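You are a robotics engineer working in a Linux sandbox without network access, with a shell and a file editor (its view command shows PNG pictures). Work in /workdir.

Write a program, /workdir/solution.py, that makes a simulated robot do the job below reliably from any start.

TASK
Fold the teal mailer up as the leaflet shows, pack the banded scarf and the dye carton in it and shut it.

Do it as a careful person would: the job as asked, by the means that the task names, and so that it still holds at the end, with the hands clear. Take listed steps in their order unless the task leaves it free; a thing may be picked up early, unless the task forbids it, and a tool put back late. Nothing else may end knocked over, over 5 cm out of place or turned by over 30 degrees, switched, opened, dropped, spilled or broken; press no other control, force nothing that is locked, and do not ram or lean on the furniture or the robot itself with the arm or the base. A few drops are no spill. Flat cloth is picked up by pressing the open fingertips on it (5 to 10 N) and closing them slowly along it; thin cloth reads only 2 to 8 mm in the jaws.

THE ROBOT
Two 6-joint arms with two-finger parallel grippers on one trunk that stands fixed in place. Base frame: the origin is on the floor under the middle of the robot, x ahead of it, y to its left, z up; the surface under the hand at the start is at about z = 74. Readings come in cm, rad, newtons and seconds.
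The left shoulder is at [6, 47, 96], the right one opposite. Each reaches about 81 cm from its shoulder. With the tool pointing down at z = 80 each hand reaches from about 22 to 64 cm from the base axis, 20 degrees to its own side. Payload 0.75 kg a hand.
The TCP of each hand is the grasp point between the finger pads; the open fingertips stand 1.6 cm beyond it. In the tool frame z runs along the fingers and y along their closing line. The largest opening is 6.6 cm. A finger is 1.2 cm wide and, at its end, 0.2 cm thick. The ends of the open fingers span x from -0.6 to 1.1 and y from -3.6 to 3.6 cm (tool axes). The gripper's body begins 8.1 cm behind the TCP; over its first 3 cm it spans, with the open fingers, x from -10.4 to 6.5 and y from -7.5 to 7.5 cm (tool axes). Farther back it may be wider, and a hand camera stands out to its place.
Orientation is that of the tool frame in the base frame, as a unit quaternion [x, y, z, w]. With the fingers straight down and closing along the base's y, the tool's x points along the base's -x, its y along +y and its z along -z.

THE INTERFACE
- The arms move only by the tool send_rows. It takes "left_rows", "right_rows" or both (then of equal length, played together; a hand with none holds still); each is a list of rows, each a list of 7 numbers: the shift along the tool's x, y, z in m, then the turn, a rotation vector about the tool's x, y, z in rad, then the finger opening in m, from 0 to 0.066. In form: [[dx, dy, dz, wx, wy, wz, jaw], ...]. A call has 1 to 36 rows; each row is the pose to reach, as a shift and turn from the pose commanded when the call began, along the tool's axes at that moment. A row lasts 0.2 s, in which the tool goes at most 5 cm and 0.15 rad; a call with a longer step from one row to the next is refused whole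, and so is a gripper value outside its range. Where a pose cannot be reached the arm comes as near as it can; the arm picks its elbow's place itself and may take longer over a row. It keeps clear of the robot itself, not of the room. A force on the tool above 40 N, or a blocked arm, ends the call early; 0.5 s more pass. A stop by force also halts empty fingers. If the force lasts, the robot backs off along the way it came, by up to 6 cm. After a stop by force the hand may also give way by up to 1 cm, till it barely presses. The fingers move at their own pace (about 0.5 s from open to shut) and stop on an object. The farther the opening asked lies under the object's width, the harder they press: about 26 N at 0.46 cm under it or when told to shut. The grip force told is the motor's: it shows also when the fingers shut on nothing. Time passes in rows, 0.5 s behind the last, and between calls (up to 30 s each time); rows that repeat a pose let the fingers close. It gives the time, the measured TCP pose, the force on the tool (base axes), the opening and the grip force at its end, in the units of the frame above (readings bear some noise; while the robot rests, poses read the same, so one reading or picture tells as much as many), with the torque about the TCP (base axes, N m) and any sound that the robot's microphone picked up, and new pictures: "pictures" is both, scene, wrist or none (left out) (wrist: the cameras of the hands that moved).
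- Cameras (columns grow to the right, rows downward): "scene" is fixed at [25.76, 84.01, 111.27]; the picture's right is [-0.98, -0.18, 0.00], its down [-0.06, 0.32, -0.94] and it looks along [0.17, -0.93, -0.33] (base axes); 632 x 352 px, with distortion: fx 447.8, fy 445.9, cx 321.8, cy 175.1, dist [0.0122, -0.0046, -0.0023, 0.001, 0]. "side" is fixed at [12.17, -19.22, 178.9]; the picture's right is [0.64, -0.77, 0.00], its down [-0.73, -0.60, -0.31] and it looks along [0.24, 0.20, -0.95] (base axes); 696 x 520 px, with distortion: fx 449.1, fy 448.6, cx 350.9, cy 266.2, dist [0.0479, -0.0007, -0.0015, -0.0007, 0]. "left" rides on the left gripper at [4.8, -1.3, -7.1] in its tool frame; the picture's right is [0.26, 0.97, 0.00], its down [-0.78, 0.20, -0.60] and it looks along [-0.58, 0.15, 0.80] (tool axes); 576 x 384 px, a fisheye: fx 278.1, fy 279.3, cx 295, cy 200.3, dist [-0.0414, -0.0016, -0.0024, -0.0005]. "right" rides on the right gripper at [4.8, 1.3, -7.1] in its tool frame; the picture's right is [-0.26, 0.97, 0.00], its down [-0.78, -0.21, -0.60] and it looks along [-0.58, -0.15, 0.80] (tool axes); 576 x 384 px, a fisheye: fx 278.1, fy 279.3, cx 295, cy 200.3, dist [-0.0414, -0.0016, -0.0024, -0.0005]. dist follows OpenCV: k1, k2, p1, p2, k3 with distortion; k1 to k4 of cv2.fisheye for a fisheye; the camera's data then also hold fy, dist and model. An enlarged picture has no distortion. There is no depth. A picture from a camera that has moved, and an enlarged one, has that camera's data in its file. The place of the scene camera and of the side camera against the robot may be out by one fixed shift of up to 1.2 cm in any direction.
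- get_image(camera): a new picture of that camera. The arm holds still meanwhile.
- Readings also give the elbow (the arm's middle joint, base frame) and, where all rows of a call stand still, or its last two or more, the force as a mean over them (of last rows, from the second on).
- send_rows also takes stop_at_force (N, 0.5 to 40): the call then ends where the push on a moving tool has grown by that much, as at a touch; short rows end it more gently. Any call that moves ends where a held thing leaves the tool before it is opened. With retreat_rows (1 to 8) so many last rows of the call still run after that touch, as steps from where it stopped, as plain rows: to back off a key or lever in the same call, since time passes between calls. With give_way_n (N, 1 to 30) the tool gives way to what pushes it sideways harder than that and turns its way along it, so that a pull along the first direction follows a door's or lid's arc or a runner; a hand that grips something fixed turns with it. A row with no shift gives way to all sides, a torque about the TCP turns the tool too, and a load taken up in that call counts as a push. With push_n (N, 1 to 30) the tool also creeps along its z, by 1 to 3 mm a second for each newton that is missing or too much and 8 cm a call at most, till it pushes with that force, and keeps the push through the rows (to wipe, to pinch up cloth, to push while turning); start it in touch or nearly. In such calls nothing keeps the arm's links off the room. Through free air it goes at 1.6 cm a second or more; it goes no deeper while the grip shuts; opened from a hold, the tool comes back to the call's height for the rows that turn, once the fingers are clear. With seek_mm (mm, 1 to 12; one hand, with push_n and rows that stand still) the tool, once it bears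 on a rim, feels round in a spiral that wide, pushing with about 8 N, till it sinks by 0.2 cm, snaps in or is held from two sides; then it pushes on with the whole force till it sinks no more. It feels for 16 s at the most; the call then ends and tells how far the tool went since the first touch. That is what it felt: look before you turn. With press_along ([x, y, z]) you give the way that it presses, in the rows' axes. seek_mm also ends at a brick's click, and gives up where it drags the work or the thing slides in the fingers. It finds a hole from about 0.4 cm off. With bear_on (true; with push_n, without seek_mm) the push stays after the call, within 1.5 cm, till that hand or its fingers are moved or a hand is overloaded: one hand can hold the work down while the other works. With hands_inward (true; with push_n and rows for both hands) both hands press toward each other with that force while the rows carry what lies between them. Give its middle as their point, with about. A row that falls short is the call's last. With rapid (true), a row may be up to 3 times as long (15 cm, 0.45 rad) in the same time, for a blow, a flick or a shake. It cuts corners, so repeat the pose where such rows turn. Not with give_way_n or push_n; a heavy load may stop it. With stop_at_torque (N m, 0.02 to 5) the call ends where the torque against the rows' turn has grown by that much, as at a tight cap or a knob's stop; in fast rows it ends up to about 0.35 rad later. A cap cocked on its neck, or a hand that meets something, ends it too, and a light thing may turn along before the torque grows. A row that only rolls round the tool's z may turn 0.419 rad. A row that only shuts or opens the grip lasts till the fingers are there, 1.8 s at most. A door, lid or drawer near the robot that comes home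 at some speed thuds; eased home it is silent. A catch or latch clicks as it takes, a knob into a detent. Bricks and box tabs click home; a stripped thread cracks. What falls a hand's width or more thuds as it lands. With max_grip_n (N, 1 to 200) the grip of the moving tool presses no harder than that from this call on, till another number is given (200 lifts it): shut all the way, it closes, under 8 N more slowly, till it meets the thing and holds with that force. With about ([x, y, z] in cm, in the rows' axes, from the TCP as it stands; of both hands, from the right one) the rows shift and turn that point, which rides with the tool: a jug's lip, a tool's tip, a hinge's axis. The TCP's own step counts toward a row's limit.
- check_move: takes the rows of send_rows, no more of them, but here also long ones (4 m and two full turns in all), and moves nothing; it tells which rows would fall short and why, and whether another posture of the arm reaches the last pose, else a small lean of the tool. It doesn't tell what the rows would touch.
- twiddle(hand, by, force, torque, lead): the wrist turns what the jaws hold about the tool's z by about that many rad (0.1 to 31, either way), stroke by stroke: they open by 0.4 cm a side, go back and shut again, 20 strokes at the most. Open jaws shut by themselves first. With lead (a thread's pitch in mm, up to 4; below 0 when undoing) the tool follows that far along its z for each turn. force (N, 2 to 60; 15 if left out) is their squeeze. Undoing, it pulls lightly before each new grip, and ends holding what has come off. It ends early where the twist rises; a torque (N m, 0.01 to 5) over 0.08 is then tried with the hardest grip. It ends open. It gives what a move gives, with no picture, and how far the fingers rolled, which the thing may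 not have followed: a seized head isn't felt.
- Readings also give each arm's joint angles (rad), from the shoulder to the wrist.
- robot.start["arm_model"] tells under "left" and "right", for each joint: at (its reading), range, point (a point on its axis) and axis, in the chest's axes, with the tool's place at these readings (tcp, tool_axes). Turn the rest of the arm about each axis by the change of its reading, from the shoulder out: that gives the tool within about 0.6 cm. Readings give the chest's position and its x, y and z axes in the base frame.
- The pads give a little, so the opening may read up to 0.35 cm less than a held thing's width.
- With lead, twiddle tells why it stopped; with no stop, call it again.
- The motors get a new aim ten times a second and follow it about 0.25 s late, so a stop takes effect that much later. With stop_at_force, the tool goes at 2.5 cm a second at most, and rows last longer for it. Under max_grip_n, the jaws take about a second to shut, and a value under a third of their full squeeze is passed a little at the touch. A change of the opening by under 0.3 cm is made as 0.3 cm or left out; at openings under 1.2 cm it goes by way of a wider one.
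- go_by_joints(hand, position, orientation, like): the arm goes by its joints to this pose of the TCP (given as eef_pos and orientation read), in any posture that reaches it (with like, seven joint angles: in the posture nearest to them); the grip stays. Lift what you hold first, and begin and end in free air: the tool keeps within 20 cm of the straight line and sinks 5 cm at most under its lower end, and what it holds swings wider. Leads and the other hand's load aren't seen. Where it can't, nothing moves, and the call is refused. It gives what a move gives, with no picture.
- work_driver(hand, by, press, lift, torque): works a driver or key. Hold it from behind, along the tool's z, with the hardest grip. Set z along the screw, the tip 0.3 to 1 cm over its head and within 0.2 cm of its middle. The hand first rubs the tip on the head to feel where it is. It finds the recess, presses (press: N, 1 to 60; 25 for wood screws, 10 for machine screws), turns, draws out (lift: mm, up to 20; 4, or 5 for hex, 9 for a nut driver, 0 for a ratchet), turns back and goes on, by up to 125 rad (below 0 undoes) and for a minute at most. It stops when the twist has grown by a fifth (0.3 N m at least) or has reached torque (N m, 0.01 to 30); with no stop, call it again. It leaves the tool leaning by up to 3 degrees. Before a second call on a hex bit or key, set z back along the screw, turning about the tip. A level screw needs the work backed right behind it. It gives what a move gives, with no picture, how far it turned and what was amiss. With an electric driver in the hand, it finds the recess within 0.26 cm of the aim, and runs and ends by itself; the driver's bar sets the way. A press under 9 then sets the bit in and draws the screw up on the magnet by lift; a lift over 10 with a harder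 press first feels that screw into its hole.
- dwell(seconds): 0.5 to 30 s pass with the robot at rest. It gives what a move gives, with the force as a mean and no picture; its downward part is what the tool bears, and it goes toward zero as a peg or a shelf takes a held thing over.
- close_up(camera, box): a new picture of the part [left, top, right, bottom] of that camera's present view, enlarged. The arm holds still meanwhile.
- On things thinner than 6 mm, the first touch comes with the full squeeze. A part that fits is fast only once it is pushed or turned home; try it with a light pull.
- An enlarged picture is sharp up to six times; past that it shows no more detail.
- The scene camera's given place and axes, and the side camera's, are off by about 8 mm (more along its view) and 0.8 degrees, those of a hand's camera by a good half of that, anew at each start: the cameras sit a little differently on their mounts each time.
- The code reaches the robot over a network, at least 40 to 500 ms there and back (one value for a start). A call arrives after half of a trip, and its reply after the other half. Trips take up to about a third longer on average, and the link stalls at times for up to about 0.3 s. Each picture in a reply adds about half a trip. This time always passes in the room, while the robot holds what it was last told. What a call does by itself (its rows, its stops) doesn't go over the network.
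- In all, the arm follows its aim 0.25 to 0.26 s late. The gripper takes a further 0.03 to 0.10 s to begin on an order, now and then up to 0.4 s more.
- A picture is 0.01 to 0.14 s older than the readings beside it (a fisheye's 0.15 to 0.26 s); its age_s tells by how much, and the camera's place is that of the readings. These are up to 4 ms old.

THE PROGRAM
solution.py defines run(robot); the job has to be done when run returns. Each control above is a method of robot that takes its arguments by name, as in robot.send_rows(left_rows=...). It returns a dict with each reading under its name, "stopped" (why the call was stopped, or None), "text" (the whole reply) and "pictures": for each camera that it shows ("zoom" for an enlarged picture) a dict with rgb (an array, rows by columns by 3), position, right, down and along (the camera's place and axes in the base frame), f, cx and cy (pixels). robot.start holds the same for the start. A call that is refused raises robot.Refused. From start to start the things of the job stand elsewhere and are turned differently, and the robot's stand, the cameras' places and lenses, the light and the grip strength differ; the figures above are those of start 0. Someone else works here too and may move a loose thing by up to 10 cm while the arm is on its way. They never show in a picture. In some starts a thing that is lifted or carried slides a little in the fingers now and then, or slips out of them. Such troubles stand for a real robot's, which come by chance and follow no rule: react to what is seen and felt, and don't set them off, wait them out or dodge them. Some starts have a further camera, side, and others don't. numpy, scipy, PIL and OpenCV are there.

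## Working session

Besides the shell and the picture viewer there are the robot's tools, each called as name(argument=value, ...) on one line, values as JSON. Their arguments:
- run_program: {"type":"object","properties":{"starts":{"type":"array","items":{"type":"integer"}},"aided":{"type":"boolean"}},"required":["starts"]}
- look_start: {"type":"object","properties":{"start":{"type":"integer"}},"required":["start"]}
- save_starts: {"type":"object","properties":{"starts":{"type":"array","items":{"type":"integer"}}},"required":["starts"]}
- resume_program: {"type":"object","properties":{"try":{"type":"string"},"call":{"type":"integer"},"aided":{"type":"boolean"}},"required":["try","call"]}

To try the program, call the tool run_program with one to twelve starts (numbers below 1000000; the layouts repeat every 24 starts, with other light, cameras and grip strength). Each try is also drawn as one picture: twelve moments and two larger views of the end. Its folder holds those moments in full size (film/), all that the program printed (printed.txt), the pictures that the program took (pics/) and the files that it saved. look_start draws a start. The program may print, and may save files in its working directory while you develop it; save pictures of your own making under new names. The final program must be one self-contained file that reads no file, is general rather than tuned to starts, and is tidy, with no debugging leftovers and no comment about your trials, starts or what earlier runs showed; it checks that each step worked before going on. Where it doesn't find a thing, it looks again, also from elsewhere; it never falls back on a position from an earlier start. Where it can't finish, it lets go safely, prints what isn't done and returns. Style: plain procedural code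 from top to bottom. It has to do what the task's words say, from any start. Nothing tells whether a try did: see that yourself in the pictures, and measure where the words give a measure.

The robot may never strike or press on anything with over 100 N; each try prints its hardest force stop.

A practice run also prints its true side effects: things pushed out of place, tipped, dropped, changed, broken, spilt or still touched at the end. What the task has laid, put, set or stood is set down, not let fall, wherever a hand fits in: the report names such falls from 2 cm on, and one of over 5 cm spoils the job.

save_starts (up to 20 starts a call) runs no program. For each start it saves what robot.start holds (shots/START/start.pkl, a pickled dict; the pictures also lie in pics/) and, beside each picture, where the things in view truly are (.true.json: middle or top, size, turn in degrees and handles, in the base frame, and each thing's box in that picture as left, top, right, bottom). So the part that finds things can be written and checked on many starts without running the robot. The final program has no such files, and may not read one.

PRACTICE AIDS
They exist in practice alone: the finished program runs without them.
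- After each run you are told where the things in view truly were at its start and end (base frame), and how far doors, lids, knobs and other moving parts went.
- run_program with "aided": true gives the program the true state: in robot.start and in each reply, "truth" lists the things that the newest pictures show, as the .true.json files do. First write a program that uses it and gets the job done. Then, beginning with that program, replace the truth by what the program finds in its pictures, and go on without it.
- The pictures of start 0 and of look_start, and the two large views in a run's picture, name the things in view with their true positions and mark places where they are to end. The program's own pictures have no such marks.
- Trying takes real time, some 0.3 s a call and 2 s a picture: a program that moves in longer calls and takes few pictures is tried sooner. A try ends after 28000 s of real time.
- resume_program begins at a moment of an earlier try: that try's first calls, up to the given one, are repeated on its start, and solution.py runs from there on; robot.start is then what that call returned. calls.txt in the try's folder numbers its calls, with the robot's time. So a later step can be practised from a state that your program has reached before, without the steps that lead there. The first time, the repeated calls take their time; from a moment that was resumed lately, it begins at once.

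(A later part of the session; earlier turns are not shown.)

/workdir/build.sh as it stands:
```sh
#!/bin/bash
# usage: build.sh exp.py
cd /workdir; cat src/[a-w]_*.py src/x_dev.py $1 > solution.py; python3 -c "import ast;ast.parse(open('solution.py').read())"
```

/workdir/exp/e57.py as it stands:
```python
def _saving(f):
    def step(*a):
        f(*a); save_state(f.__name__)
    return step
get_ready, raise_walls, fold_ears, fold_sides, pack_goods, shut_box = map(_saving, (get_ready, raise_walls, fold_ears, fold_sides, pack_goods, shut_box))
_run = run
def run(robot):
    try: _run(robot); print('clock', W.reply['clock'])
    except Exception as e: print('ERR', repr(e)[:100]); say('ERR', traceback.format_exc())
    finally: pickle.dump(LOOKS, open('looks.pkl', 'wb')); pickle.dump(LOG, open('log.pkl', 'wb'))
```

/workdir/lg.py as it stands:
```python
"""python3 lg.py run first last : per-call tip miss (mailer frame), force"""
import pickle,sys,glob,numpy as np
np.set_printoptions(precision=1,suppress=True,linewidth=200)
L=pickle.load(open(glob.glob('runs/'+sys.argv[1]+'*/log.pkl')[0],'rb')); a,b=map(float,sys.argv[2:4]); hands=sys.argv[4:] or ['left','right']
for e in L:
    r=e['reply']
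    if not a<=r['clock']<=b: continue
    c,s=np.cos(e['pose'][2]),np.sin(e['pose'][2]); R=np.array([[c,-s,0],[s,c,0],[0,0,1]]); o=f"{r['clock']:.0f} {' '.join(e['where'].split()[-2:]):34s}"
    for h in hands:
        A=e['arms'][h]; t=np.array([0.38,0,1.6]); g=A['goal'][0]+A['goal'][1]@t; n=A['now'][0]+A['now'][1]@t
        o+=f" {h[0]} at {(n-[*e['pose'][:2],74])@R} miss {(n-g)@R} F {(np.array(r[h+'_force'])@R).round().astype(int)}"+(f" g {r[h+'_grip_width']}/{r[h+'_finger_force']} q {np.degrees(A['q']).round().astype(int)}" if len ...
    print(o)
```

```bash
cd /workdir; cp final_v11.py solution.py; cat runs/088_start104/log.txt | cut -c1-200; python3 lg.py 088_start104 30 190 | grep -E "drag_blank" | cut -c1-220; echo; cat runs/088_start93/log.txt | cut -c1-200; python3 lg.py 088_start93 30 100 | grep -E "drag_blank" | cut -c1-220
```

```text
[25] cal 8 0.042 (34.0,2.6,-35) err  [-1.7 -0.6  0.7  2.4  1.7 -0.8] [-0.1 -0.6  0.7  2.4 -2.   0.4]
[35] slide (34.0,2.6,-35) > (35.3,4.3,-63) goal (36.5,6.0,-90)
[58] get_ready/stage (35.6,4.2,-60) 
[58] slide (35.6,4.2,-60) > (31.0,12.0,-60) goal (36.5,6.0,-90)
[84] get_ready/stage (30.2,11.4,-59) 
[84] slide (30.2,11.4,-59) > (36.5,6.0,-90) goal (36.5,6.0,-90)
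[92]   TEXT get_ready/stage/drag_blank left hand out of reach, approached as far as the arm can: row 2 (row 2: the arm would meet the robot's body; short by 0.5 cm and 0.0 rad)
[97]   TEXT get_ready/stage/drag_blank stopped in row 19 (left hand): the force on the tool passed its limit at 40 N (the readings are from after the stop); the commanded pose is now the measured one
[97] BLOCKED stopped in row 19 (left hand): the force on the tool passed its limit at 40 N (the readings are from after the ['drag_blank:1347', 'play:237']
[112] get_ready/stage (31.3,8.2,-64) 
[112] slide (31.3,8.2,-64) > (36.5,6.0,-90) goal (36.5,6.0,-90)
[127]   TEXT get_ready/stage/drag_blank stopped in row 27 (left hand): the force on the tool passed its limit at 40 N (the readings are from after the stop); the commanded pose is now the measured one
[127] BLOCKED stopped in row 27 (left hand): the force on the tool passed its limit at 40 N (the readings are from after the ['drag_blank:1347', 'play:237']
[143] get_ready/stage (32.7,7.1,-76) 
[143] slide (32.7,7.1,-76) > (36.5,6.0,-90) goal (36.5,6.0,-90)
[157]   TEXT get_ready/stage/drag_blank stopped in row 21 (left hand): the force on the tool passed its limit at 41 N (the readings are from after the stop); the commanded pose is now the measured one
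[157] BLOCKED stopped in row 21 (left hand): the force on the tool passed its limit at 41 N (the readings are from after the ['drag_blank:1347', 'play:237']
[173] get_ready/stage (34.1,6.0,-80) 
[173] slide (34.1,6.0,-80) > (33.0,9.0,-80) goal (36.5,6.0,-90)
[195] get_ready/stage (33.5,9.3,-80) 
[195] slide (33.5,9.3,-80) > (36.5,6.0,-90) goal (36.5,6.0,-90)
[220] get_ready/stage (35.8,5.8,-86) 
[257] cal 14 0.045 (35.7,5.6,-86) err  [-1.9 -0.5  0.6  2.7  1.8 -1. ] [-0.2 -0.3  0.4  2.4 -2.   0.2]
[257] STATE ready real 412
39 drag_blank:1344 fly:297            l at [-12.3  17.4   2.4] miss [-0.  0. -0.] F [2 0 4] r at [12.2 -8.5  2.4] miss [-0.  -0.1  0. ] F [0 4 4]
41 stage:1380 drag_blank:1345         l at [-12.3  17.4   0.9] miss [ 0.  0. -0.] F [2 0 4] r at [12.1 -8.5  0.8] miss [-0.1 -0.  -0.1] F [0 3 3]
42 stage:1380 drag_blank:1346         l at [-12.4  17.4   0.3] miss [-0.1 -0.  -0.1] F [ 4  0 10] r at [12.3 -8.5  0.6] miss [ 0.1 -0.   0.2] F [ 1  4 20]
50 stage:1380 drag_blank:1347         l at [-2.9 23.6  0.4] miss [-0.1  0.3  0. ] F [-12  -1  12] r at [  7.4 -10.6   0.5] miss [0.4 0.4 0.1] F [ 6  7 12]
51 stage:1380 drag_blank:1351         l at [-2.8 23.5  3.5] miss [-0.   0.3  0.1] F [-2  0 -7] r at [  7.  -11.    2.5] miss [ 0.1  0.1 -0.9] F [ 1 -3 -7]
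53 stage:1380 drag_blank:1352         l at [-2.9 23.4 12.6] miss [-0.1  0.2  0.2] F [ 0  0 -6] r at [  7.  -10.9  11.6] miss [-0.   0.1 -0.8] F [ 0 -2 -6]
65 drag_blank:1344 fly:297            l at [-13.    9.2   2.4] miss [-0.1  0.1  0. ] F [0 0 4] r at [19.5 -4.1  2.4] miss [-0. -0.  0.] F [-1  4  5]
67 stage:1380 drag_blank:1345         l at [-13.1   9.3   0.9] miss [-0.2  0.1 -0. ] F [2 0 3] r at [19.5 -4.1  0.9] miss [-0.  0. -0.] F [-1  3  4]
68 stage:1380 drag_blank:1346         l at [-13.    9.3   0.3] miss [-0.1  0.2 -0.1] F [ 2  0 13] r at [19.6 -4.1  0.6] miss [0.1 0.  0.2] F [ 1 -4 18]
75 stage:1380 drag_blank:1347         l at [-22.1   8.1   0.3] miss [ 0.7  0.3 -0.1] F [13  3 11] r at [ 9.7 -5.2  0.6] miss [0.  0.3 0.2] F [  9 -12  13]
76 stage:1380 drag_blank:1351         l at [-22.9   8.    2.5] miss [-0.1  0.2 -0.9] F [-2  0 -7] r at [ 9.7 -5.3  3.6] miss [-0.1  0.2  0.2] F [ 1  0 -6]
78 stage:1380 drag_blank:1352         l at [-22.9   7.9  11.6] miss [-0.2  0.1 -0.8] F [ 0  0 -6] r at [ 9.7 -5.3 12.6] miss [0.  0.2 0.2] F [ 0 -1 -7]
90 drag_blank:1344 fly:297            l at [-18.9   4.    2.5] miss [0.2 0.1 0.1] F [2 2 5] r at [19.5 -4.1  2.6] miss [-0.   0.   0.2] F [-1  3  4]
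91 stage:1380 drag_blank:1345         l at [-19.    3.9   1. ] miss [0.1 0.  0.1] F [1 1 5] r at [19.5 -4.1  0.8] miss [ 0.  -0.  -0.1] F [-1  5  4]
92 stage:1380 drag_blank:1346         l at [-18.9   3.9   0.9] miss [0.2 0.  0.5] F [2 1 4] r at [19.5 -4.1  0.6] miss [0.  0.  0.2] F [ 1 -1  9]
97 stage:1380 drag_blank:1347         l at [-15.3   8.1   0. ] miss [-6.5 -5.3 -0.4] F [-5  1 14] r at [22.7 -7.1  0.5] miss [-1.7  3.4  0.1] F [ 3 -8  5]
118 drag_blank:1344 fly:297            l at [-19.1   3.8   2.3] miss [ 0.  -0.1 -0.1] F [1 0 5] r at [19.7 -2.1  2.4] miss [ 0.2  0.  -0. ] F [-1  3  4]
120 stage:1380 drag_blank:1345         l at [-19.    3.8   1. ] miss [ 0.1 -0.1  0.1] F [1 0 4] r at [19.7 -2.2  0.8] miss [ 0.2 -0.1 -0.1] F [0 1 4]
121 stage:1380 drag_blank:1346         l at [-19.1   3.8   0.3] miss [-0.  -0.1 -0.1] F [3 0 8] r at [19.7 -2.   0.6] miss [0.2 0.1 0.2] F [ 0  1 17]
127 stage:1380 drag_blank:1347         l at [-14.9  11.2   0.1] miss [-3.4 -4.2 -0.3] F [5 2 6] r at [21.2 -5.8  0.5] miss [-0.1  0.6  0.1] F [ 2 -2  2]
149 drag_blank:1344 fly:297            l at [-21.    4.    2.4] miss [0.1 0.1 0. ] F [2 0 5] r at [19.5 -0.   2.5] miss [0.  0.1 0.1] F [-2  4  4]
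151 stage:1380 drag_blank:1345         l at [-21.1   4.    0.9] miss [ 0.   0.2 -0. ] F [1 2 4] r at [19.5 -0.2  0.9] miss [ 0. -0. -0.] F [0 3 5]
152 stage:1380 drag_blank:1346         l at [-21.3   3.8   0.3] miss [-0.2 -0.  -0.1] F [-3 -3 11] r at [19.6 -0.2  0.6] miss [ 0.1 -0.1  0.2] F [ 3 -3 19]
157 stage:1380 drag_blank:1347         l at [-19.    9.5   0.1] miss [-2.8 -5.2 -0.3] F [2 1 2] r at [21.1 -0.8  0.5] miss [-0.3  0.3  0.1] F [ 1 -3  5]
179 drag_blank:1344 fly:297            l at [-19.2   3.8   2.3] miss [-0.1 -0.1 -0.1] F [3 2 4] r at [19.4 -0.2  2.4] miss [-0.1 -0.1 -0. ] F [-2  3  4]
180 stage:1380 drag_blank:1345         l at [-19.2   3.9   0.9] miss [-0.1  0.  -0. ] F [2 0 4] r at [19.4 -0.3  0.8] miss [-0.1 -0.1 -0.1] F [-1  2  4]
182 stage:1380 drag_blank:1346         l at [-19.2   3.8   0.3] miss [-0.1 -0.1 -0.1] F [-1 -1 15] r at [19.3 -0.1  0.6] miss [-0.2 -0.   0.2] F [ 0  0 19]
186 stage:1380 drag_blank:1347         l at [-22.6   3.6   0.3] miss [ 0.4  0.2 -0.1] F [10  5 12] r at [15.6 -0.3  0.6] miss [-0.   0.3  0.2] F [11 -7 11]
188 stage:1380 drag_blank:1351         l at [-23.1   3.3   2.5] miss [-0.1 -0.  -0.9] F [ 0 -2 -7] r at [15.6 -0.5  3.6] miss [-0.   0.1  0.2] F [ 2 -2 -7]
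189 stage:1380 drag_blank:1352         l at [-23.1   3.4  11.6] miss [-0.1 -0.  -0.8] F [ 0 -1 -6] r at [15.6 -0.5 12.8] miss [-0.1  0.2  0.4] F [ 1 -1 -6]

[24] cal 8 0.045 (29.9,6.0,-63) err  [-1.1  0.1 -0.5  2.4 -0.2 -2.2] [ 1.1  0.  -0.1 -2.8 -1.9 -2. ]
[34] slide (29.9,6.0,-63) > (36.5,6.0,-90) goal (36.5,6.0,-90)
[57] get_ready/stage (33.3,6.2,-79) 
[57] slide (33.3,6.2,-79) > (36.5,6.0,-90) goal (36.5,6.0,-90)
[71]   TEXT get_ready/stage/drag_blank stopped in row 23 (left hand): the force on the tool passed its limit at 40 N (the readings are from after the stop); the commanded pose is now the measured one
[71] BLOCKED stopped in row 23 (left hand): the force on the tool passed its limit at 40 N (the readings are from after the ['drag_blank:1347', 'play:237']
[86] get_ready/stage (34.4,5.8,-84) 
[86] slide (34.4,5.8,-84) > (36.5,6.0,-90) goal (36.5,6.0,-90)
[109] get_ready/stage (36.5,6.2,-89) 
[144] cal 14 0.042 (36.4,6.2,-89) err  [-1.1  0.1 -0.6  2.6 -0.1 -2.3] [ 1.1 -0.  -0.  -2.8 -2.1 -2.1]
[144] STATE ready real 239
37 drag_blank:1344 fly:297            l at [-13.2   7.3   2.5] miss [-0.3  0.1  0.1] F [ 3 -1  4] r at [19.5 -2.   2.5] miss [0.  0.2 0.1] F [-3  3  4]
39 stage:1380 drag_blank:1345         l at [-13.3   7.2   0.7] miss [-0.3  0.  -0.2] F [-1  1  4] r at [19.7 -2.1  0.7] miss [ 0.2  0.  -0.2] F [-2  4  4]
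40 stage:1380 drag_blank:1346         l at [-13.3   7.1   0.3] miss [-0.3 -0.  -0.1] F [-8  0 17] r at [19.7 -2.1  0.4] miss [ 0.2  0.  -0. ] F [-1  6 14]
48 stage:1380 drag_blank:1347         l at [-5.6 18.1  0.1] miss [-0.3 -0.1 -0.3] F [-12  -8  10] r at [19.7 -4.6  0.4] miss [0.2 0.2 0. ] F [ 0  9 12]
49 stage:1380 drag_blank:1347         l at [-5.6 18.1  0.1] miss [-0.3 -0.1 -0.3] F [-11  -7  10] r at [19.7 -4.6  0.4] miss [0.2 0.2 0. ] F [ 0  9 11]
51 stage:1380 drag_blank:1351         l at [-5.4 18.3  3.2] miss [-0.1  0.1 -0.2] F [-1 -1 -6] r at [19.4 -4.8  2.3] miss [-0.1 -0.  -1.1] F [ 1 -2 -6]
52 stage:1380 drag_blank:1352         l at [-5.3 18.1 12.4] miss [ 0. -0.  0.] F [-2  0 -6] r at [19.4 -4.8 11.5] miss [-0.1 -0.  -0.9] F [ 2 -2 -7]
63 drag_blank:1344 fly:297            l at [-21.2   3.7   2.7] miss [-0.1 -0.2  0.3] F [2 2 4] r at [19.7 -0.   2.5] miss [0.2 0.1 0.1] F [-2  3  5]
64 stage:1380 drag_blank:1345         l at [-21.2   3.6   0.7] miss [-0.1 -0.2 -0.2] F [-1 -1  4] r at [19.7 -0.1  0.8] miss [ 0.2 -0.  -0.1] F [ 0 -1  4]
66 stage:1380 drag_blank:1346         l at [-21.2   3.6   0.3] miss [-0.1 -0.3 -0.1] F [-5 -6 22] r at [19.6  0.   0.4] miss [0.1 0.2 0. ] F [-1  4 20]
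71 stage:1380 drag_blank:1347         l at [-19.3  10.    0.1] miss [-0.3 -0.9 -0.3] F [7 9 1] r at [20.2 -0.7  0.4] miss [ 0.1  0.1 -0. ] F [0 2 4]
92 drag_blank:1344 fly:297            l at [-21.2   2.    2.1] miss [-0.1  0.1 -0.3] F [2 2 5] r at [19.6 -0.1  2. ] miss [ 0.1 -0.  -0.4] F [-2  3  4]
94 stage:1380 drag_blank:1345         l at [-21.1   1.9   0.8] miss [ 0.   0.1 -0.1] F [2 3 4] r at [19.6 -0.2  0.8] miss [ 0.1 -0.1 -0.1] F [0 1 3]
96 stage:1380 drag_blank:1346         l at [-21.2   1.9   0.3] miss [-0.   0.  -0.1] F [ 1  0 13] r at [19.6 -0.2  0.4] miss [ 0.1 -0.1  0. ] F [-4  7 13]
```

```bash
cd /workdir; python3 - <<'EOF'
import cv2,numpy as np
d='runs/087_start104/pics/'
fs=['603_left','603_right','610_left','625_left','625_right','635_left','635_right','642_left']
ims=[]
for f in fs:
    im=cv2.imread(d+f+'.png')[20:340,100:500].copy(); cv2.putText(im,f,(4,20),0,0.7,(0,0,255),2); ims.append(im)
cv2.imwrite('pics/t104.png',np.vstack([np.hstack(ims[:4]),np.hstack(ims[4:])]))
EOF
for s in 95 105; do ls runs/087_start$s/pics | grep png | sed 's/.png//;s/_left/l/;s/_right/r/' | tr '\n' ' '; echo; done
```

```text
000l 000r 000_scene 000_side 004l 004r 007l 007r 010l 010r 012l 012r 015l 015r 018l 018r 020l 020r 033l 033r 046l 046r 059l 059r 072l 072r 075l 075r 077l 077r 080l 080r 082l 082r 085l 085r 087l 087r 090l 090r 097l 114l 126l 126r 133l 149l 165l 165r 176l 176r 183l 192l 192r 203l 203r 210l 221l 221r 228l 238l 238r 244l 255l 255r 261r 271l 271r 277r 287l 287r 294r 306l 306r 312r 330l 330r 341l 341r 347r 371l 371r 381l 381r 388l 406l 406r 412l 433l 433r 435l 435r 437l 437r 447l 447r 454r 456r 463r 471l 471r 474l 474r 476l 476r 482r 484r 486r 493r 502l 502r 508r 521l 521r 527l 540l 540r 546l 559l 559r 566l 578l 578r 
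000l 000r 000_scene 000_side 004l 004r 007l 007r 010l 010r 012l 012r 015l 015r 018l 018r 020l 020r 033l 033r 046l 046r 049l 049r 051l 051r 054l 054r 057l 057r 059l 059r 062l 062r 065l 065r 072l 090l 103l 103r 110l 125l 125r 132l 148l 160l 160r 166l 176l 176r 187l 187r 194l 205l 205r 212l 223l 223r 230l 240l 240r 246l 256l 256r 263r 273l 273r 279r 289l 289r 295r 307l 307r 314r 332l 332r 342l 342r 349r 375l 375r 386l 386r 392l 410l 410r 416l 439l 439r 441l 441r 443l 443r 454l 454r 460r 462r 470r 478l 478r 480l 480r 482l 482r 488r 490r 505l 505r 507l 507r 509l 509r 515r 517r 525r 533l 533r 539r 552l 552r 558l 571l 571r 577l 590l 590r 597l 609l 609r 
```

View /workdir/pics/t104.png

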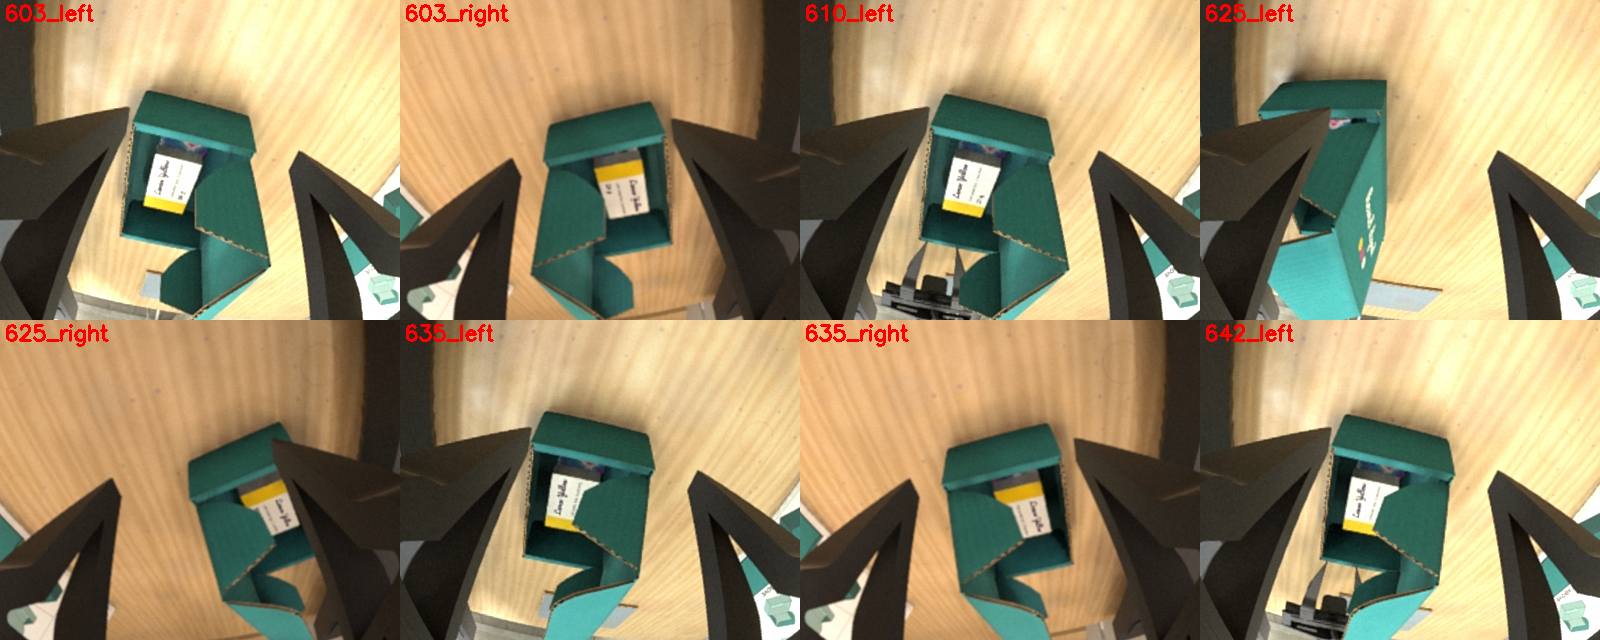

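```bash
cd /workdir; ./build.sh exp/e57.py
```

```text
(no output)
```

run_program(starts=[104,95,105])

```text
start 104: the program ran to its end; ended at 1538 s after 526 calls; force stops 1, the hardest at 41 N; side effects: none; picture: runs/089_start104/film.png
truly, at the start (base frame, cm): teal mailer middle [34.2, 2.3, 74.1], turned -36.0 degrees; banded scarf middle [52.0, -34.2, 75.8], turned -87.0 degrees; teal mailer inside top [34.4, 2.6, 74.3], turned -36.0 degrees; dye carton middle [42.0, -34.0, 75.8], turned -96.0 degrees; goods board middle [47.0, -34.1, 74.4], turned -91.0 degrees; teal mailer front wall middle [29.1, -4.8, 74.1], turned to 0.0 degrees (shut 90.0, open 0.0); teal mailer left front ear middle [19.8, 2.0, 74.1], turned to -0.0 degrees (shut 90.0, open 0.0); teal mailer left outer wall middle [24.0, 9.6, 74.1], turned to -0.0 degrees (shut 90.0, open 0.0); teal mailer back wall middle [39.3, 9.4, 74.1], turned to -0.0 degrees (shut 90.0, open 0.0); teal mailer left wall top middle [21.2, 11.6, 74.1], turned to 0.0 degrees (shut 90.0, open 0.0); teal mailer left back ear middle [29.9, 16.0, 74.1], turned to 0.0 degrees (shut 90.0, open 0.0); teal mailer right front ear middle [38.4, -11.5, 74.1], turned to -0.0 degrees (shut 90.0, open 0.0); teal mailer left inner wall middle [18.4, 13.6, 74.1], turned to 0.0 degrees (shut 90.0, open 0.0); teal mailer right outer wall middle [44.3, -5.0, 74.1], turned to -0.0 degrees (shut 90.0, open 0.0); teal mailer right inner wall middle [49.9, -9.1, 74.1], turned to 0.0 degrees (shut 90.0, open 0.0); teal mailer right back ear middle [48.6, 2.6, 74.1], turned to 0.0 degrees (shut 90.0, open 0.0)
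truly, at the end (base frame, cm): teal mailer middle [36.5, 5.7, 74.1], turned -88.0 degrees; banded scarf middle [36.1, 5.4, 75.2], turned 90.0 degrees; teal mailer inside top [36.9, 5.7, 74.3], turned -88.0 degrees; dye carton middle [35.9, 5.3, 77.1], turned 92.0 degrees; teal mailer left wall top middle [36.3, 14.7, 80.4], turned to 93.4 degrees (shut 90.0, open 0.0); teal mailer right wall top middle [36.8, -3.3, 80.4], turned to 93.2 degrees (shut 90.0, open 0.0); teal mailer left outer wall middle [36.3, 15.0, 77.3], turned to 89.6 degrees (shut 90.0, open 0.0); teal mailer left lid wing middle [36.4, 13.9, 77.9], turned to 89.0 degrees (shut 90.0, open 0.0); teal mailer right outer wall middle [36.8, -3.7, 77.3], turned to 89.6 degrees (shut 90.0, open 0.0); teal mailer right lid wing middle [36.8, -2.5, 77.9], turned to 89.6 degrees (shut 90.0, open 0.0); teal mailer left inner wall middle [36.3, 14.3, 77.3], turned to 85.9 degrees (shut 90.0, open 0.0); teal mailer left front ear middle [33.1, 14.6, 77.2], turned to 89.5 degrees (shut 90.0, open 0.0); teal mailer right inner wall middle [36.8, -3.0, 77.3], turned to 86.1 degrees (shut 90.0, open 0.0); teal mailer right front ear middle [33.6, -3.4, 77.2], turned to 89.6 degrees (shut 90.0, open 0.0); teal mailer left back ear middle [39.3, 14.8, 77.1], turned to 89.5 degrees (shut 90.0, open 0.0); teal mailer right back ear middle [39.8, -3.2, 77.1], turned to 89.7 degrees (shut 90.0, open 0.0)
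truly, parts that move: teal mailer front wall turns from 90 (shut) to 0 (open) degrees: 0 at the start, 0 to 145.5 on the way, 89.2 at the end; teal mailer left front ear turns from 90 (shut) to 0 (open) degrees: -0 at the start, -20.8 to 166.5 on the way, 89.5 at the end; teal mailer left outer wall turns from 90 (shut) to 0 (open) degrees: -0 at the start, -0.2 to 90.4 on the way, 89.6 at the end; teal mailer back wall turns from 90 (shut) to 0 (open) degrees: -0 at the start, -0.3 to 98.2 on the way, 91.2 at the end; teal mailer left wall top turns from 90 (shut) to 0 (open) degrees: 0 at the start, -0.6 to 99.1 on the way, 93.4 at the end; teal mailer left back ear turns from 90 (shut) to 0 (open) degrees: 0 at the start, -36.6 to 165.5 on the way, 89.5 at the end; teal mailer right front ear turns from 90 (shut) to 0 (open) degrees: -0 at the start, -20.6 to 165.6 on the way, 89.6 at the end; teal mailer left inner wall turns from 90 (shut) to 0 (open) degrees: 0 at the start, 0 to 107.6 on the way, 85.9 at the end
The mailer is folded, packed and shut.
clock 1537.4

start 95: the program ran to its end; ended at 1397 s after 485 calls; force stops 1, the hardest at 40 N; side effects: none; picture: runs/089_start95/film.png
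truly, at the start (base frame, cm): teal mailer middle [37.4, 9.9, 74.1], turned -23.0 degrees; banded scarf middle [33.1, -24.2, 75.8], turned 83.0 degrees; teal mailer inside top [37.6, 10.2, 74.3], turned -23.0 degrees; dye carton middle [42.9, -26.2, 75.8], turned 74.0 degrees; goods board middle [38.0, -25.2, 74.4], turned 79.0 degrees; teal mailer left outer wall middle [25.9, 14.7, 74.1], turned to -0.0 degrees (shut 90.0, open 0.0); teal mailer back wall middle [40.8, 18.0, 74.1], turned to -0.0 degrees (shut 90.0, open 0.0); teal mailer left back ear middle [30.1, 22.3, 74.1], turned to 0.0 degrees (shut 90.0, open 0.0); teal mailer left wall top middle [22.6, 16.0, 74.1], turned to -0.0 degrees (shut 90.0, open 0.0); teal mailer front wall middle [34.0, 1.8, 74.1], turned to 0.0 degrees (shut 90.0, open 0.0); teal mailer left front ear middle [23.5, 6.3, 74.1], turned to -0.0 degrees (shut 90.0, open 0.0); teal mailer left inner wall middle [19.5, 17.3, 74.1], turned to -0.0 degrees (shut 90.0, open 0.0); teal mailer lid middle [44.1, 26.0, 74.1], turned to -0.0 degrees (shut 90.0, open 0.0); teal mailer left lid wing middle [34.4, 30.0, 74.1], turned to 0.0 degrees (shut 90.0, open 0.0); teal mailer right outer wall middle [48.9, 5.1, 74.1], turned to -0.0 degrees (shut 90.0, open 0.0); teal mailer right back ear middle [51.3, 13.4, 74.1], turned to 0.0 degrees (shut 90.0, open 0.0)
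truly, at the end (base frame, cm): teal mailer middle [36.2, 5.5, 74.1], turned -88.0 degrees; banded scarf middle [35.8, 5.4, 75.2], turned 92.0 degrees; teal mailer inside top [36.6, 5.5, 74.3], turned -88.0 degrees; dye carton middle [35.6, 5.3, 77.1], turned 92.0 degrees; teal mailer left wall top middle [35.8, 14.5, 80.4], turned to 93.8 degrees (shut 90.0, open 0.0); teal mailer right wall top middle [36.6, -3.5, 80.4], turned to 94.0 degrees (shut 90.0, open 0.0); teal mailer left outer wall middle [35.8, 14.8, 77.3], turned to 89.6 degrees (shut 90.0, open 0.0); teal mailer right outer wall middle [36.6, -3.9, 77.3], turned to 89.6 degrees (shut 90.0, open 0.0); teal mailer left lid wing middle [36.0, 13.7, 77.9], turned to 89.0 degrees (shut 90.0, open 0.0); teal mailer right lid wing middle [36.7, -2.7, 77.9], turned to 90.0 degrees (shut 90.0, open 0.0); teal mailer left front ear middle [32.7, 14.4, 77.2], turned to 89.5 degrees (shut 90.0, open 0.0); teal mailer left inner wall middle [35.8, 14.1, 77.3], turned to 85.6 degrees (shut 90.0, open 0.0); teal mailer right inner wall middle [36.6, -3.1, 77.3], turned to 85.4 degrees (shut 90.0, open 0.0); teal mailer right front ear middle [33.4, -3.6, 77.2], turned to 89.9 degrees (shut 90.0, open 0.0); teal mailer right back ear middle [39.7, -3.4, 77.1], turned to 89.9 degrees (shut 90.0, open 0.0); teal mailer left back ear middle [38.9, 14.6, 77.1], turned to 89.5 degrees (shut 90.0, open 0.0)
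truly, parts that move: teal mailer left outer wall turns from 90 (shut) to 0 (open) degrees: -0 at the start, -0.3 to 90.8 on the way, 89.6 at the end; teal mailer back wall turns from 90 (shut) to 0 (open) degrees: -0 at the start, -0 to 100.5 on the way, 91 at the end; teal mailer left back ear turns from 90 (shut) to 0 (open) degrees: 0 at the start, -42.2 to 167.8 on the way, 89.5 at the end; teal mailer left wall top turns from 90 (shut) to 0 (open) degrees: -0 at the start, -0.7 to 98.7 on the way, 93.8 at the end; teal mailer front wall turns from 90 (shut) to 0 (open) degrees: 0 at the start, -0.1 to 146.4 on the way, 89.4 at the end; teal mailer left front ear turns from 90 (shut) to 0 (open) degrees: -0 at the start, -23.3 to 169.7 on the way, 89.5 at the end; teal mailer left inner wall turns from 90 (shut) to 0 (open) degrees: -0 at the start, -0 to 109.3 on the way, 85.6 at the end; teal mailer lid turns from 90 (shut) to 0 (open) degrees: -0 at the start, -9 to 91.4 on the way, 91.4 at the end
The mailer is folded, packed and shut.
clock 1397.1

start 105: the program ran to its end; ended at 1476 s after 515 calls; force stops 1, the hardest at 40 N; side effects: none; picture: runs/089_start105/film.png
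truly, at the start (base frame, cm): teal mailer middle [28.9, 26.4, 74.1], turned -90.0 degrees; banded scarf middle [42.2, -25.4, 75.8], turned -152.0 degrees; teal mailer inside top [29.3, 26.4, 74.3], turned -90.0 degrees; dye carton middle [38.1, -16.2, 75.8], turned -161.0 degrees; teal mailer back wall middle [37.7, 26.3, 74.1], turned to -0.0 degrees (shut 90.0, open 0.0); teal mailer lid middle [46.4, 26.2, 74.1], turned to -0.0 degrees (shut 90.0, open 0.0); teal mailer left back ear middle [37.7, 37.8, 74.1], turned to 0.0 degrees (shut 90.0, open 0.0); teal mailer left lid wing middle [46.5, 36.7, 74.1], turned to 0.0 degrees (shut 90.0, open 0.0); teal mailer tuck flap middle [54.6, 26.1, 74.1], turned to -0.0 degrees (shut 90.0, open 0.0); teal mailer left outer wall middle [29.0, 38.9, 74.1], turned to -0.0 degrees (shut 90.0, open 0.0); teal mailer right lid wing middle [46.3, 15.7, 74.1], turned to 0.0 degrees (shut 90.0, open 0.0); teal mailer right back ear middle [37.5, 14.8, 74.1], turned to 0.0 degrees (shut 90.0, open 0.0); teal mailer left wall top middle [29.1, 42.4, 74.1], turned to 0.0 degrees (shut 90.0, open 0.0); goods board middle [40.1, -20.8, 74.4], turned -156.0 degrees; teal mailer right inner wall middle [28.8, 7.0, 74.1], turned to 0.0 degrees (shut 90.0, open 0.0); teal mailer left inner wall middle [29.1, 45.8, 74.1], turned to 0.0 degrees (shut 90.0, open 0.0)
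truly, at the end (base frame, cm): teal mailer middle [36.1, 7.5, 74.1], turned -87.0 degrees; banded scarf middle [35.8, 7.5, 75.2], turned 93.0 degrees; teal mailer inside top [36.5, 7.5, 74.3], turned -87.0 degrees; dye carton middle [35.5, 7.1, 77.1], turned -88.0 degrees; teal mailer left wall top middle [35.5, 16.5, 80.4], turned to 93.5 degrees (shut 90.0, open 0.0); teal mailer right wall top middle [36.6, -1.5, 80.4], turned to 93.3 degrees (shut 90.0, open 0.0); teal mailer left outer wall middle [35.5, 16.8, 77.3], turned to 89.6 degrees (shut 90.0, open 0.0); teal mailer left lid wing middle [35.7, 15.7, 77.9], turned to 89.0 degrees (shut 90.0, open 0.0); teal mailer left front ear middle [32.4, 16.3, 77.2], turned to 89.5 degrees (shut 90.0, open 0.0); teal mailer left inner wall middle [35.6, 16.1, 77.3], turned to 85.9 degrees (shut 90.0, open 0.0); teal mailer right outer wall middle [36.7, -1.8, 77.3], turned to 89.6 degrees (shut 90.0, open 0.0); teal mailer right lid wing middle [36.7, -0.7, 77.9], turned to 89.7 degrees (shut 90.0, open 0.0); teal mailer right inner wall middle [36.6, -1.1, 77.3], turned to 86.1 degrees (shut 90.0, open 0.0); teal mailer left back ear middle [38.6, 16.7, 77.1], turned to 89.5 degrees (shut 90.0, open 0.0); teal mailer right front ear middle [33.5, -1.7, 77.2], turned to 90.0 degrees (shut 90.0, open 0.0); teal mailer right back ear middle [39.7, -1.3, 77.1], turned to 90.1 degrees (shut 90.0, open 0.0)
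truly, parts that move: teal mailer back wall turns from 90 (shut) to 0 (open) degrees: -0 at the start, -0 to 138.1 on the way, 91.2 at the end; teal mailer lid turns from 90 (shut) to 0 (open) degrees: -0 at the start, -8.1 to 91.2 on the way, 91.2 at the end; teal mailer left back ear turns from 90 (shut) to 0 (open) degrees: 0 at the start, -48.7 to 170.2 on the way, 89.5 at the end; teal mailer left lid wing turns from 90 (shut) to 0 (open) degrees: 0 at the start, -3.3 to 148.4 on the way, 89 at the end; teal mailer tuck flap turns from 90 (shut) to 0 (open) degrees: -0 at the start, -22.8 to 111.4 on the way, 88.4 at the end; teal mailer left outer wall turns from 90 (shut) to 0 (open) degrees: -0 at the start, -0.1 to 90.6 on the way, 89.6 at the end; teal mailer right lid wing turns from 90 (shut) to 0 (open) degrees: 0 at the start, 0 to 150.1 on the way, 89.7 at the end; teal mailer right back ear turns from 90 (shut) to 0 (open) degrees: 0 at the start, -48.7 to 167.1 on the way, 90.1 at the end
The mailer is folded, packed and shut.
clock 1476.0
```

```bash
cd /workdir; cp final_v11.py solution.py; for s in 104 95 105; do echo == $s; grep -E -B2 -A3 "BLOCKED|force on the" runs/089_start$s/log.txt | cut -c1-210; grep -E "shut_box" runs/089_start$s/log.txt | tail -5 | cut -c1-160; done
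```

```text
== 104
[87] step/get_ready/stage (30.3,17.3,-60) 
[87] slide (30.3,17.3,-60) > (36.5,6.0,-90) goal (36.5,6.0,-90)
[102]   TEXT step/get_ready/stage/drag_blank stopped in row 22 (left hand): the force on the tool passed its limit at 41 N (the readings are from after the stop); the commanded pose is now the measured one
[102] BLOCKED stopped in row 22 (left hand): the force on the tool passed its limit at 41 N (the readings are from after the ['drag_blank:1347', 'play:237']
[118] step/get_ready/stage (31.5,12.3,-65) 
[118] slide (31.5,12.3,-65) > (36.5,6.0,-90) goal (36.5,6.0,-90)
[148] step/get_ready/stage (38.9,4.3,-87) 
[1442] step/shut_box/fold_tuck/look_while_held (36.2,5.7,-87) 
[1480] step/shut_box (36.3,5.9,-87) tuck=57
[1496] step/shut_box/shut_lid/look_while_held (36.4,5.9,-87) 
[1537] step/shut_box (36.4,6.2,-88) lid=91 tuck=87
[1537] STATE shut_box real 2803
== 95
[947]   TEXT step/fold_sides/latch_side/roll_side stopped in row 9 (left hand): the held thing left the tool; the commanded pose is now the measured one
[957]   TEXT step/fold_sides/latch_side/squeeze_side heard: click, click
[959]   TEXT step/fold_sides/latch_side/squeeze_side stopped in row 8 (left hand): the force on the tool passed its limit at 40 N (the readings are from after the stop); the commanded pose is now the measured o
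[959] BLOCKED stopped in row 8 (left hand): the force on the tool passed its limit at 40 N (the readings are from after the  ['latch_side:1150', 'squeeze_side:1117', 'go:826', 'play:237']
[978] step/fold_sides (37.2,6.0,-81) lo=90 lt=90 li=90 lfe=90 lbe=90
[978] STATE fold_sides real 1713
[989] step/pack_goods/pack/seek_thing/find_thing banded scarf in mailer [28.54 -8.56  2.71] moved [-0.13  0.23  0.21] ERR  grip 6.5
[1303] step/shut_box/fold_tuck/look_while_held (36.4,5.5,-87) 
[1339] step/shut_box (36.4,5.7,-87) tuck=57
[1355] step/shut_box/shut_lid/look_while_held (36.4,5.6,-87) 
[1397] step/shut_box (36.4,5.7,-87) lid=91 tuck=78
[1397] STATE shut_box real 2551
== 105
[185] step/raise_walls (36.3,17.2,-91) back=47 lbe=12 lw=-2
[197] step/raise_walls/lift_wall/loosen_ear/look_while_held (36.4,17.4,-91) 
[208]   TEXT step/raise_walls/lift_wall/loosen_ear/lift_edge stopped in row 21 (left hand): the force on the tool passed its limit at 40 N (the readings are from after the stop); the commanded pose is now the m
[208] BLOCKED stopped in row 21 (left hand): the force on the tool passed its limit at 40 N (the readings are from after the ['lift_wall:1612', 'loosen_ear:916', 'lift_edge:899', 'go:826', 'play:237']
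[223] step/raise_walls (37.0,16.7,-89) front=1 lfe=-2
[235] step/raise_walls/lift_wall/loosen_ear/look_while_held (37.0,16.9,-89) 
[266] step/raise_walls/lift_wall/raise_wall/look_while_held (37.0,16.8,-89) lfe=13
[1386] step/shut_box/fold_tuck/look_while_held (36.2,7.0,-87) 
[1421] step/shut_box (36.3,7.2,-86) tuck=56
[1436] step/shut_box/shut_lid/look_while_held (36.2,7.1,-87) 
[1476] step/shut_box (36.3,7.3,-86) lid=91 tuck=78
[1476] STATE shut_box real 2740
```

```bash
cd /workdir; cat src/[a-w]_*.py | cmp - solution.py && cmp solution.py runs/087_start93/solution.py && echo "final file in place"; grep -n -E "open\(|pickle|truth|print\(" solution.py
```

```text
final file in place
1297:def footprint():
1312:    points, change = footprint(), pose_change(goal, W.pose)
1371:        points = np.vstack([footprint(), [(reach, y, 0) for y in range(-7, 8)], [(reach - 3, y, 0) for y in range(-12, 13)]])
1671:        print("The mailer is folded, packed and shut.")
1675:        print(f"Stopped: {trouble}. Not done: {', '.join(name for _, name in to_do)}.")
```

run_program(starts=[108,109,110,111,112,113,114,115,116,124,128,131])

```text
start 108: the program ran to its end; ended at 1394 s after 471 calls; force stops 0; side effects: none; picture: runs/090_start108/film.png
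truly, at the start (base frame, cm): teal mailer middle [30.5, -0.7, 74.1], turned -66.0 degrees; banded scarf middle [39.9, -28.7, 75.8], turned 24.0 degrees; teal mailer inside top [30.9, -0.5, 74.3], turned -66.0 degrees; dye carton middle [43.3, -38.1, 75.8], turned 15.0 degrees; teal mailer front wall middle [22.5, -4.2, 74.1], turned to 0.0 degrees (shut 90.0, open 0.0); teal mailer back wall middle [38.6, 2.9, 74.1], turned to -0.0 degrees (shut 90.0, open 0.0); teal mailer right outer wall middle [35.6, -12.1, 74.1], turned to -0.0 degrees (shut 90.0, open 0.0); teal mailer left outer wall middle [25.5, 10.8, 74.1], turned to -0.0 degrees (shut 90.0, open 0.0); teal mailer right front ear middle [27.2, -14.7, 74.1], turned to -0.0 degrees (shut 90.0, open 0.0); teal mailer left front ear middle [18.0, 6.4, 74.1], turned to -0.0 degrees (shut 90.0, open 0.0); teal mailer right back ear middle [43.1, -7.7, 74.1], turned to 0.0 degrees (shut 90.0, open 0.0); teal mailer right wall top middle [37.0, -15.3, 74.1], turned to 0.0 degrees (shut 90.0, open 0.0); teal mailer left back ear middle [33.8, 13.3, 74.1], turned to 0.0 degrees (shut 90.0, open 0.0); teal mailer left wall top middle [24.1, 14.0, 74.1], turned to 0.0 degrees (shut 90.0, open 0.0); teal mailer right inner wall middle [38.4, -18.4, 74.1], turned to 0.0 degrees (shut 90.0, open 0.0); teal mailer lid middle [46.5, 6.4, 74.1], turned to -0.0 degrees (shut 90.0, open 0.0)
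truly, at the end (base frame, cm): teal mailer middle [35.3, 5.9, 74.1], turned -87.0 degrees; banded scarf middle [34.8, 5.5, 75.2], turned -87.0 degrees; dye carton middle [34.4, 5.3, 77.1], turned -87.0 degrees; teal mailer left wall top middle [34.8, 14.9, 80.4], turned to 94.1 degrees (shut 90.0, open 0.0); teal mailer right wall top middle [35.7, -3.1, 80.4], turned to 93.5 degrees (shut 90.0, open 0.0); teal mailer left outer wall middle [34.8, 15.2, 77.3], turned to 89.6 degrees (shut 90.0, open 0.0); teal mailer left lid wing middle [35.0, 14.1, 77.9], turned to 89.0 degrees (shut 90.0, open 0.0); teal mailer right outer wall middle [35.7, -3.5, 77.3], turned to 89.6 degrees (shut 90.0, open 0.0); teal mailer right lid wing middle [35.8, -2.3, 77.9], turned to 90.7 degrees (shut 90.0, open 0.0); teal mailer left inner wall middle [34.8, 14.5, 77.3], turned to 85.2 degrees (shut 90.0, open 0.0); teal mailer left front ear middle [31.6, 14.7, 77.2], turned to 89.5 degrees (shut 90.0, open 0.0); teal mailer right inner wall middle [35.7, -2.7, 77.3], turned to 85.8 degrees (shut 90.0, open 0.0); teal mailer right front ear middle [32.5, -3.3, 77.2], turned to 90.0 degrees (shut 90.0, open 0.0); teal mailer left back ear middle [37.9, 15.0, 77.1], turned to 89.5 degrees (shut 90.0, open 0.0); teal mailer right back ear middle [38.8, -2.9, 77.1], turned to 90.0 degrees (shut 90.0, open 0.0); teal mailer lid middle [35.3, 5.9, 80.2], turned to 91.3 degrees (shut 90.0, open 0.0)
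truly, parts that move: teal mailer front wall turns from 90 (shut) to 0 (open) degrees: 0 at the start, 0 to 144.8 on the way, 89.3 at the end; teal mailer back wall turns from 90 (shut) to 0 (open) degrees: -0 at the start, -0.1 to 100 on the way, 91.1 at the end; teal mailer right outer wall turns from 90 (shut) to 0 (open) degrees: -0 at the start, -0.1 to 90.8 on the way, 89.6 at the end; teal mailer left outer wall turns from 90 (shut) to 0 (open) degrees: -0 at the start, -0.1 to 90.4 on the way, 89.6 at the end; teal mailer right front ear turns from 90 (shut) to 0 (open) degrees: -0 at the start, -18.8 to 167.4 on the way, 90 at the end; teal mailer left front ear turns from 90 (shut) to 0 (open) degrees: -0 at the start, -19.2 to 168.5 on the way, 89.5 at the end; teal mailer right back ear turns from 90 (shut) to 0 (open) degrees: 0 at the start, -39.8 to 165.4 on the way, 90 at the end; teal mailer right wall top turns from 90 (shut) to 0 (open) degrees: 0 at the start, -0.7 to 98.8 on the way, 93.5 at the end
The mailer is folded, packed and shut.

start 109: the program ran to its end; ended at 1335 s after 485 calls; force stops 0; side effects: none; picture: runs/090_start109/film.png
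truly, at the start (base frame, cm): teal mailer middle [29.3, 1.9, 74.1], turned -73.0 degrees; banded scarf middle [35.2, -39.4, 75.8], turned -157.0 degrees; teal mailer inside top [29.6, 2.0, 74.3], turned -73.0 degrees; dye carton middle [31.9, -29.9, 75.8], turned -166.0 degrees; goods board middle [33.6, -34.6, 74.4], turned -161.0 degrees; teal mailer right inner wall middle [34.8, -16.7, 74.1], turned to 0.0 degrees (shut 90.0, open 0.0); teal mailer right wall top middle [33.8, -13.4, 74.1], turned to 0.0 degrees (shut 90.0, open 0.0); teal mailer front wall middle [20.9, -0.6, 74.1], turned to 0.0 degrees (shut 90.0, open 0.0); teal mailer back wall middle [37.7, 4.4, 74.1], turned to -0.0 degrees (shut 90.0, open 0.0); teal mailer right outer wall middle [32.8, -10.1, 74.1], turned to -0.0 degrees (shut 90.0, open 0.0); teal mailer left outer wall middle [25.7, 13.9, 74.1], turned to -0.0 degrees (shut 90.0, open 0.0); teal mailer right front ear middle [24.3, -11.6, 74.1], turned to -0.0 degrees (shut 90.0, open 0.0); teal mailer right back ear middle [40.9, -6.6, 74.1], turned to 0.0 degrees (shut 90.0, open 0.0); teal mailer left front ear middle [17.7, 10.4, 74.1], turned to -0.0 degrees (shut 90.0, open 0.0); teal mailer left back ear middle [34.3, 15.4, 74.1], turned to 0.0 degrees (shut 90.0, open 0.0); teal mailer left wall top middle [24.7, 17.2, 74.1], turned to 0.0 degrees (shut 90.0, open 0.0)
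truly, at the end (base frame, cm): teal mailer middle [36.1, 5.9, 74.1], turned -89.0 degrees; banded scarf middle [35.6, 5.9, 75.2], turned 90.0 degrees; teal mailer inside top [36.5, 5.9, 74.3], turned -89.0 degrees; dye carton middle [35.4, 5.7, 77.1], turned 90.0 degrees; teal mailer left wall top middle [36.0, 14.9, 80.4], turned to 93.5 degrees (shut 90.0, open 0.0); teal mailer right wall top middle [36.3, -3.1, 80.4], turned to 93.6 degrees (shut 90.0, open 0.0); teal mailer left outer wall middle [36.0, 15.2, 77.3], turned to 89.6 degrees (shut 90.0, open 0.0); teal mailer left lid wing middle [36.1, 14.1, 77.9], turned to 89.2 degrees (shut 90.0, open 0.0); teal mailer right outer wall middle [36.3, -3.5, 77.3], turned to 89.6 degrees (shut 90.0, open 0.0); teal mailer left front ear middle [32.8, 14.8, 77.2], turned to 89.5 degrees (shut 90.0, open 0.0); teal mailer left inner wall middle [36.0, 14.5, 77.3], turned to 85.9 degrees (shut 90.0, open 0.0); teal mailer right lid wing middle [36.4, -2.3, 77.9], turned to 90.6 degrees (shut 90.0, open 0.0); teal mailer right inner wall middle [36.3, -2.8, 77.3], turned to 85.8 degrees (shut 90.0, open 0.0); teal mailer right front ear middle [33.1, -3.2, 77.2], turned to 89.9 degrees (shut 90.0, open 0.0); teal mailer left back ear middle [39.1, 14.9, 77.1], turned to 89.5 degrees (shut 90.0, open 0.0); teal mailer right back ear middle [39.4, -3.1, 77.1], turned to 89.9 degrees (shut 90.0, open 0.0)
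truly, parts that move: teal mailer right inner wall turns from 90 (shut) to 0 (open) degrees: 0 at the start, 0 to 110.6 on the way, 85.8 at the end; teal mailer right wall top turns from 90 (shut) to 0 (open) degrees: 0 at the start, -0.7 to 98.9 on the way, 93.6 at the end; teal mailer front wall turns from 90 (shut) to 0 (open) degrees: 0 at the start, 0 to 144 on the way, 89.3 at the end; teal mailer back wall turns from 90 (shut) to 0 (open) degrees: -0 at the start, -0 to 137.7 on the way, 91 at the end; teal mailer right outer wall turns from 90 (shut) to 0 (open) degrees: -0 at the start, -0.1 to 90.7 on the way, 89.6 at the end; teal mailer left outer wall turns from 90 (shut) to 0 (open) degrees: -0 at the start, -0.2 to 90.4 on the way, 89.6 at the end; teal mailer right front ear turns from 90 (shut) to 0 (open) degrees: -0 at the start, -16.4 to 166.4 on the way, 89.9 at the end; teal mailer right back ear turns from 90 (shut) to 0 (open) degrees: 0 at the start, -55.8 to 167.6 on the way, 89.9 at the end
The mailer is folded, packed and shut.

start 110: the program ran to its end; ended at 1546 s after 511 calls; force stops 0; side effects: none; picture: runs/090_start110/film.png
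truly, at the start (base frame, cm): teal mailer middle [30.9, 7.3, 74.1], turned -75.0 degrees; banded scarf middle [37.9, -35.6, 75.8], turned 159.0 degrees; teal mailer inside top [31.3, 7.4, 74.3], turned -75.0 degrees; dye carton middle [42.1, -26.5, 75.8], turned 150.0 degrees; goods board middle [40.0, -31.1, 74.4], turned 155.0 degrees; teal mailer back wall middle [39.4, 9.6, 74.1], turned to -0.0 degrees (shut 90.0, open 0.0); teal mailer right outer wall middle [34.2, -4.8, 74.1], turned to -0.0 degrees (shut 90.0, open 0.0); teal mailer right back ear middle [42.3, -1.5, 74.1], turned to 0.0 degrees (shut 90.0, open 0.0); teal mailer right wall top middle [35.1, -8.1, 74.1], turned to 0.0 degrees (shut 90.0, open 0.0); teal mailer front wall middle [22.4, 5.0, 74.1], turned to 0.0 degrees (shut 90.0, open 0.0); teal mailer right front ear middle [25.6, -6.1, 74.1], turned to -0.0 degrees (shut 90.0, open 0.0); teal mailer right inner wall middle [36.1, -11.4, 74.1], turned to 0.0 degrees (shut 90.0, open 0.0); teal mailer right lid wing middle [50.5, 1.8, 74.1], turned to 0.0 degrees (shut 90.0, open 0.0); teal mailer lid middle [47.7, 11.9, 74.1], turned to -0.0 degrees (shut 90.0, open 0.0); teal mailer left back ear middle [36.2, 20.7, 74.1], turned to 0.0 degrees (shut 90.0, open 0.0); teal mailer left outer wall middle [27.5, 19.3, 74.1], turned to -0.0 degrees (shut 90.0, open 0.0)
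truly, at the end (base frame, cm): teal mailer middle [36.4, 7.1, 74.1], turned -86.0 degrees; banded scarf middle [36.0, 7.1, 75.2], turned 92.0 degrees; teal mailer inside top [36.8, 7.2, 74.3], turned -86.0 degrees; dye carton middle [35.7, 6.9, 77.1], turned 91.0 degrees; teal mailer left wall top middle [35.8, 16.1, 80.4], turned to 93.7 degrees (shut 90.0, open 0.0); teal mailer right wall top middle [37.0, -1.9, 80.4], turned to 93.5 degrees (shut 90.0, open 0.0); teal mailer left outer wall middle [35.8, 16.5, 77.3], turned to 89.6 degrees (shut 90.0, open 0.0); teal mailer left lid wing middle [35.9, 15.4, 77.9], turned to 89.3 degrees (shut 90.0, open 0.0); teal mailer right outer wall middle [37.0, -2.2, 77.3], turned to 89.6 degrees (shut 90.0, open 0.0); teal mailer left front ear middle [32.6, 15.9, 77.2], turned to 89.5 degrees (shut 90.0, open 0.0); teal mailer right lid wing middle [37.0, -1.1, 77.9], turned to 89.0 degrees (shut 90.0, open 0.0); teal mailer left inner wall middle [35.8, 15.8, 77.3], turned to 85.7 degrees (shut 90.0, open 0.0); teal mailer right inner wall middle [37.0, -1.5, 77.3], turned to 85.9 degrees (shut 90.0, open 0.0); teal mailer right front ear middle [33.8, -2.1, 77.2], turned to 89.7 degrees (shut 90.0, open 0.0); teal mailer left back ear middle [38.9, 16.3, 77.1], turned to 89.5 degrees (shut 90.0, open 0.0); teal mailer right back ear middle [40.1, -1.6, 77.1], turned to 89.7 degrees (shut 90.0, open 0.0)
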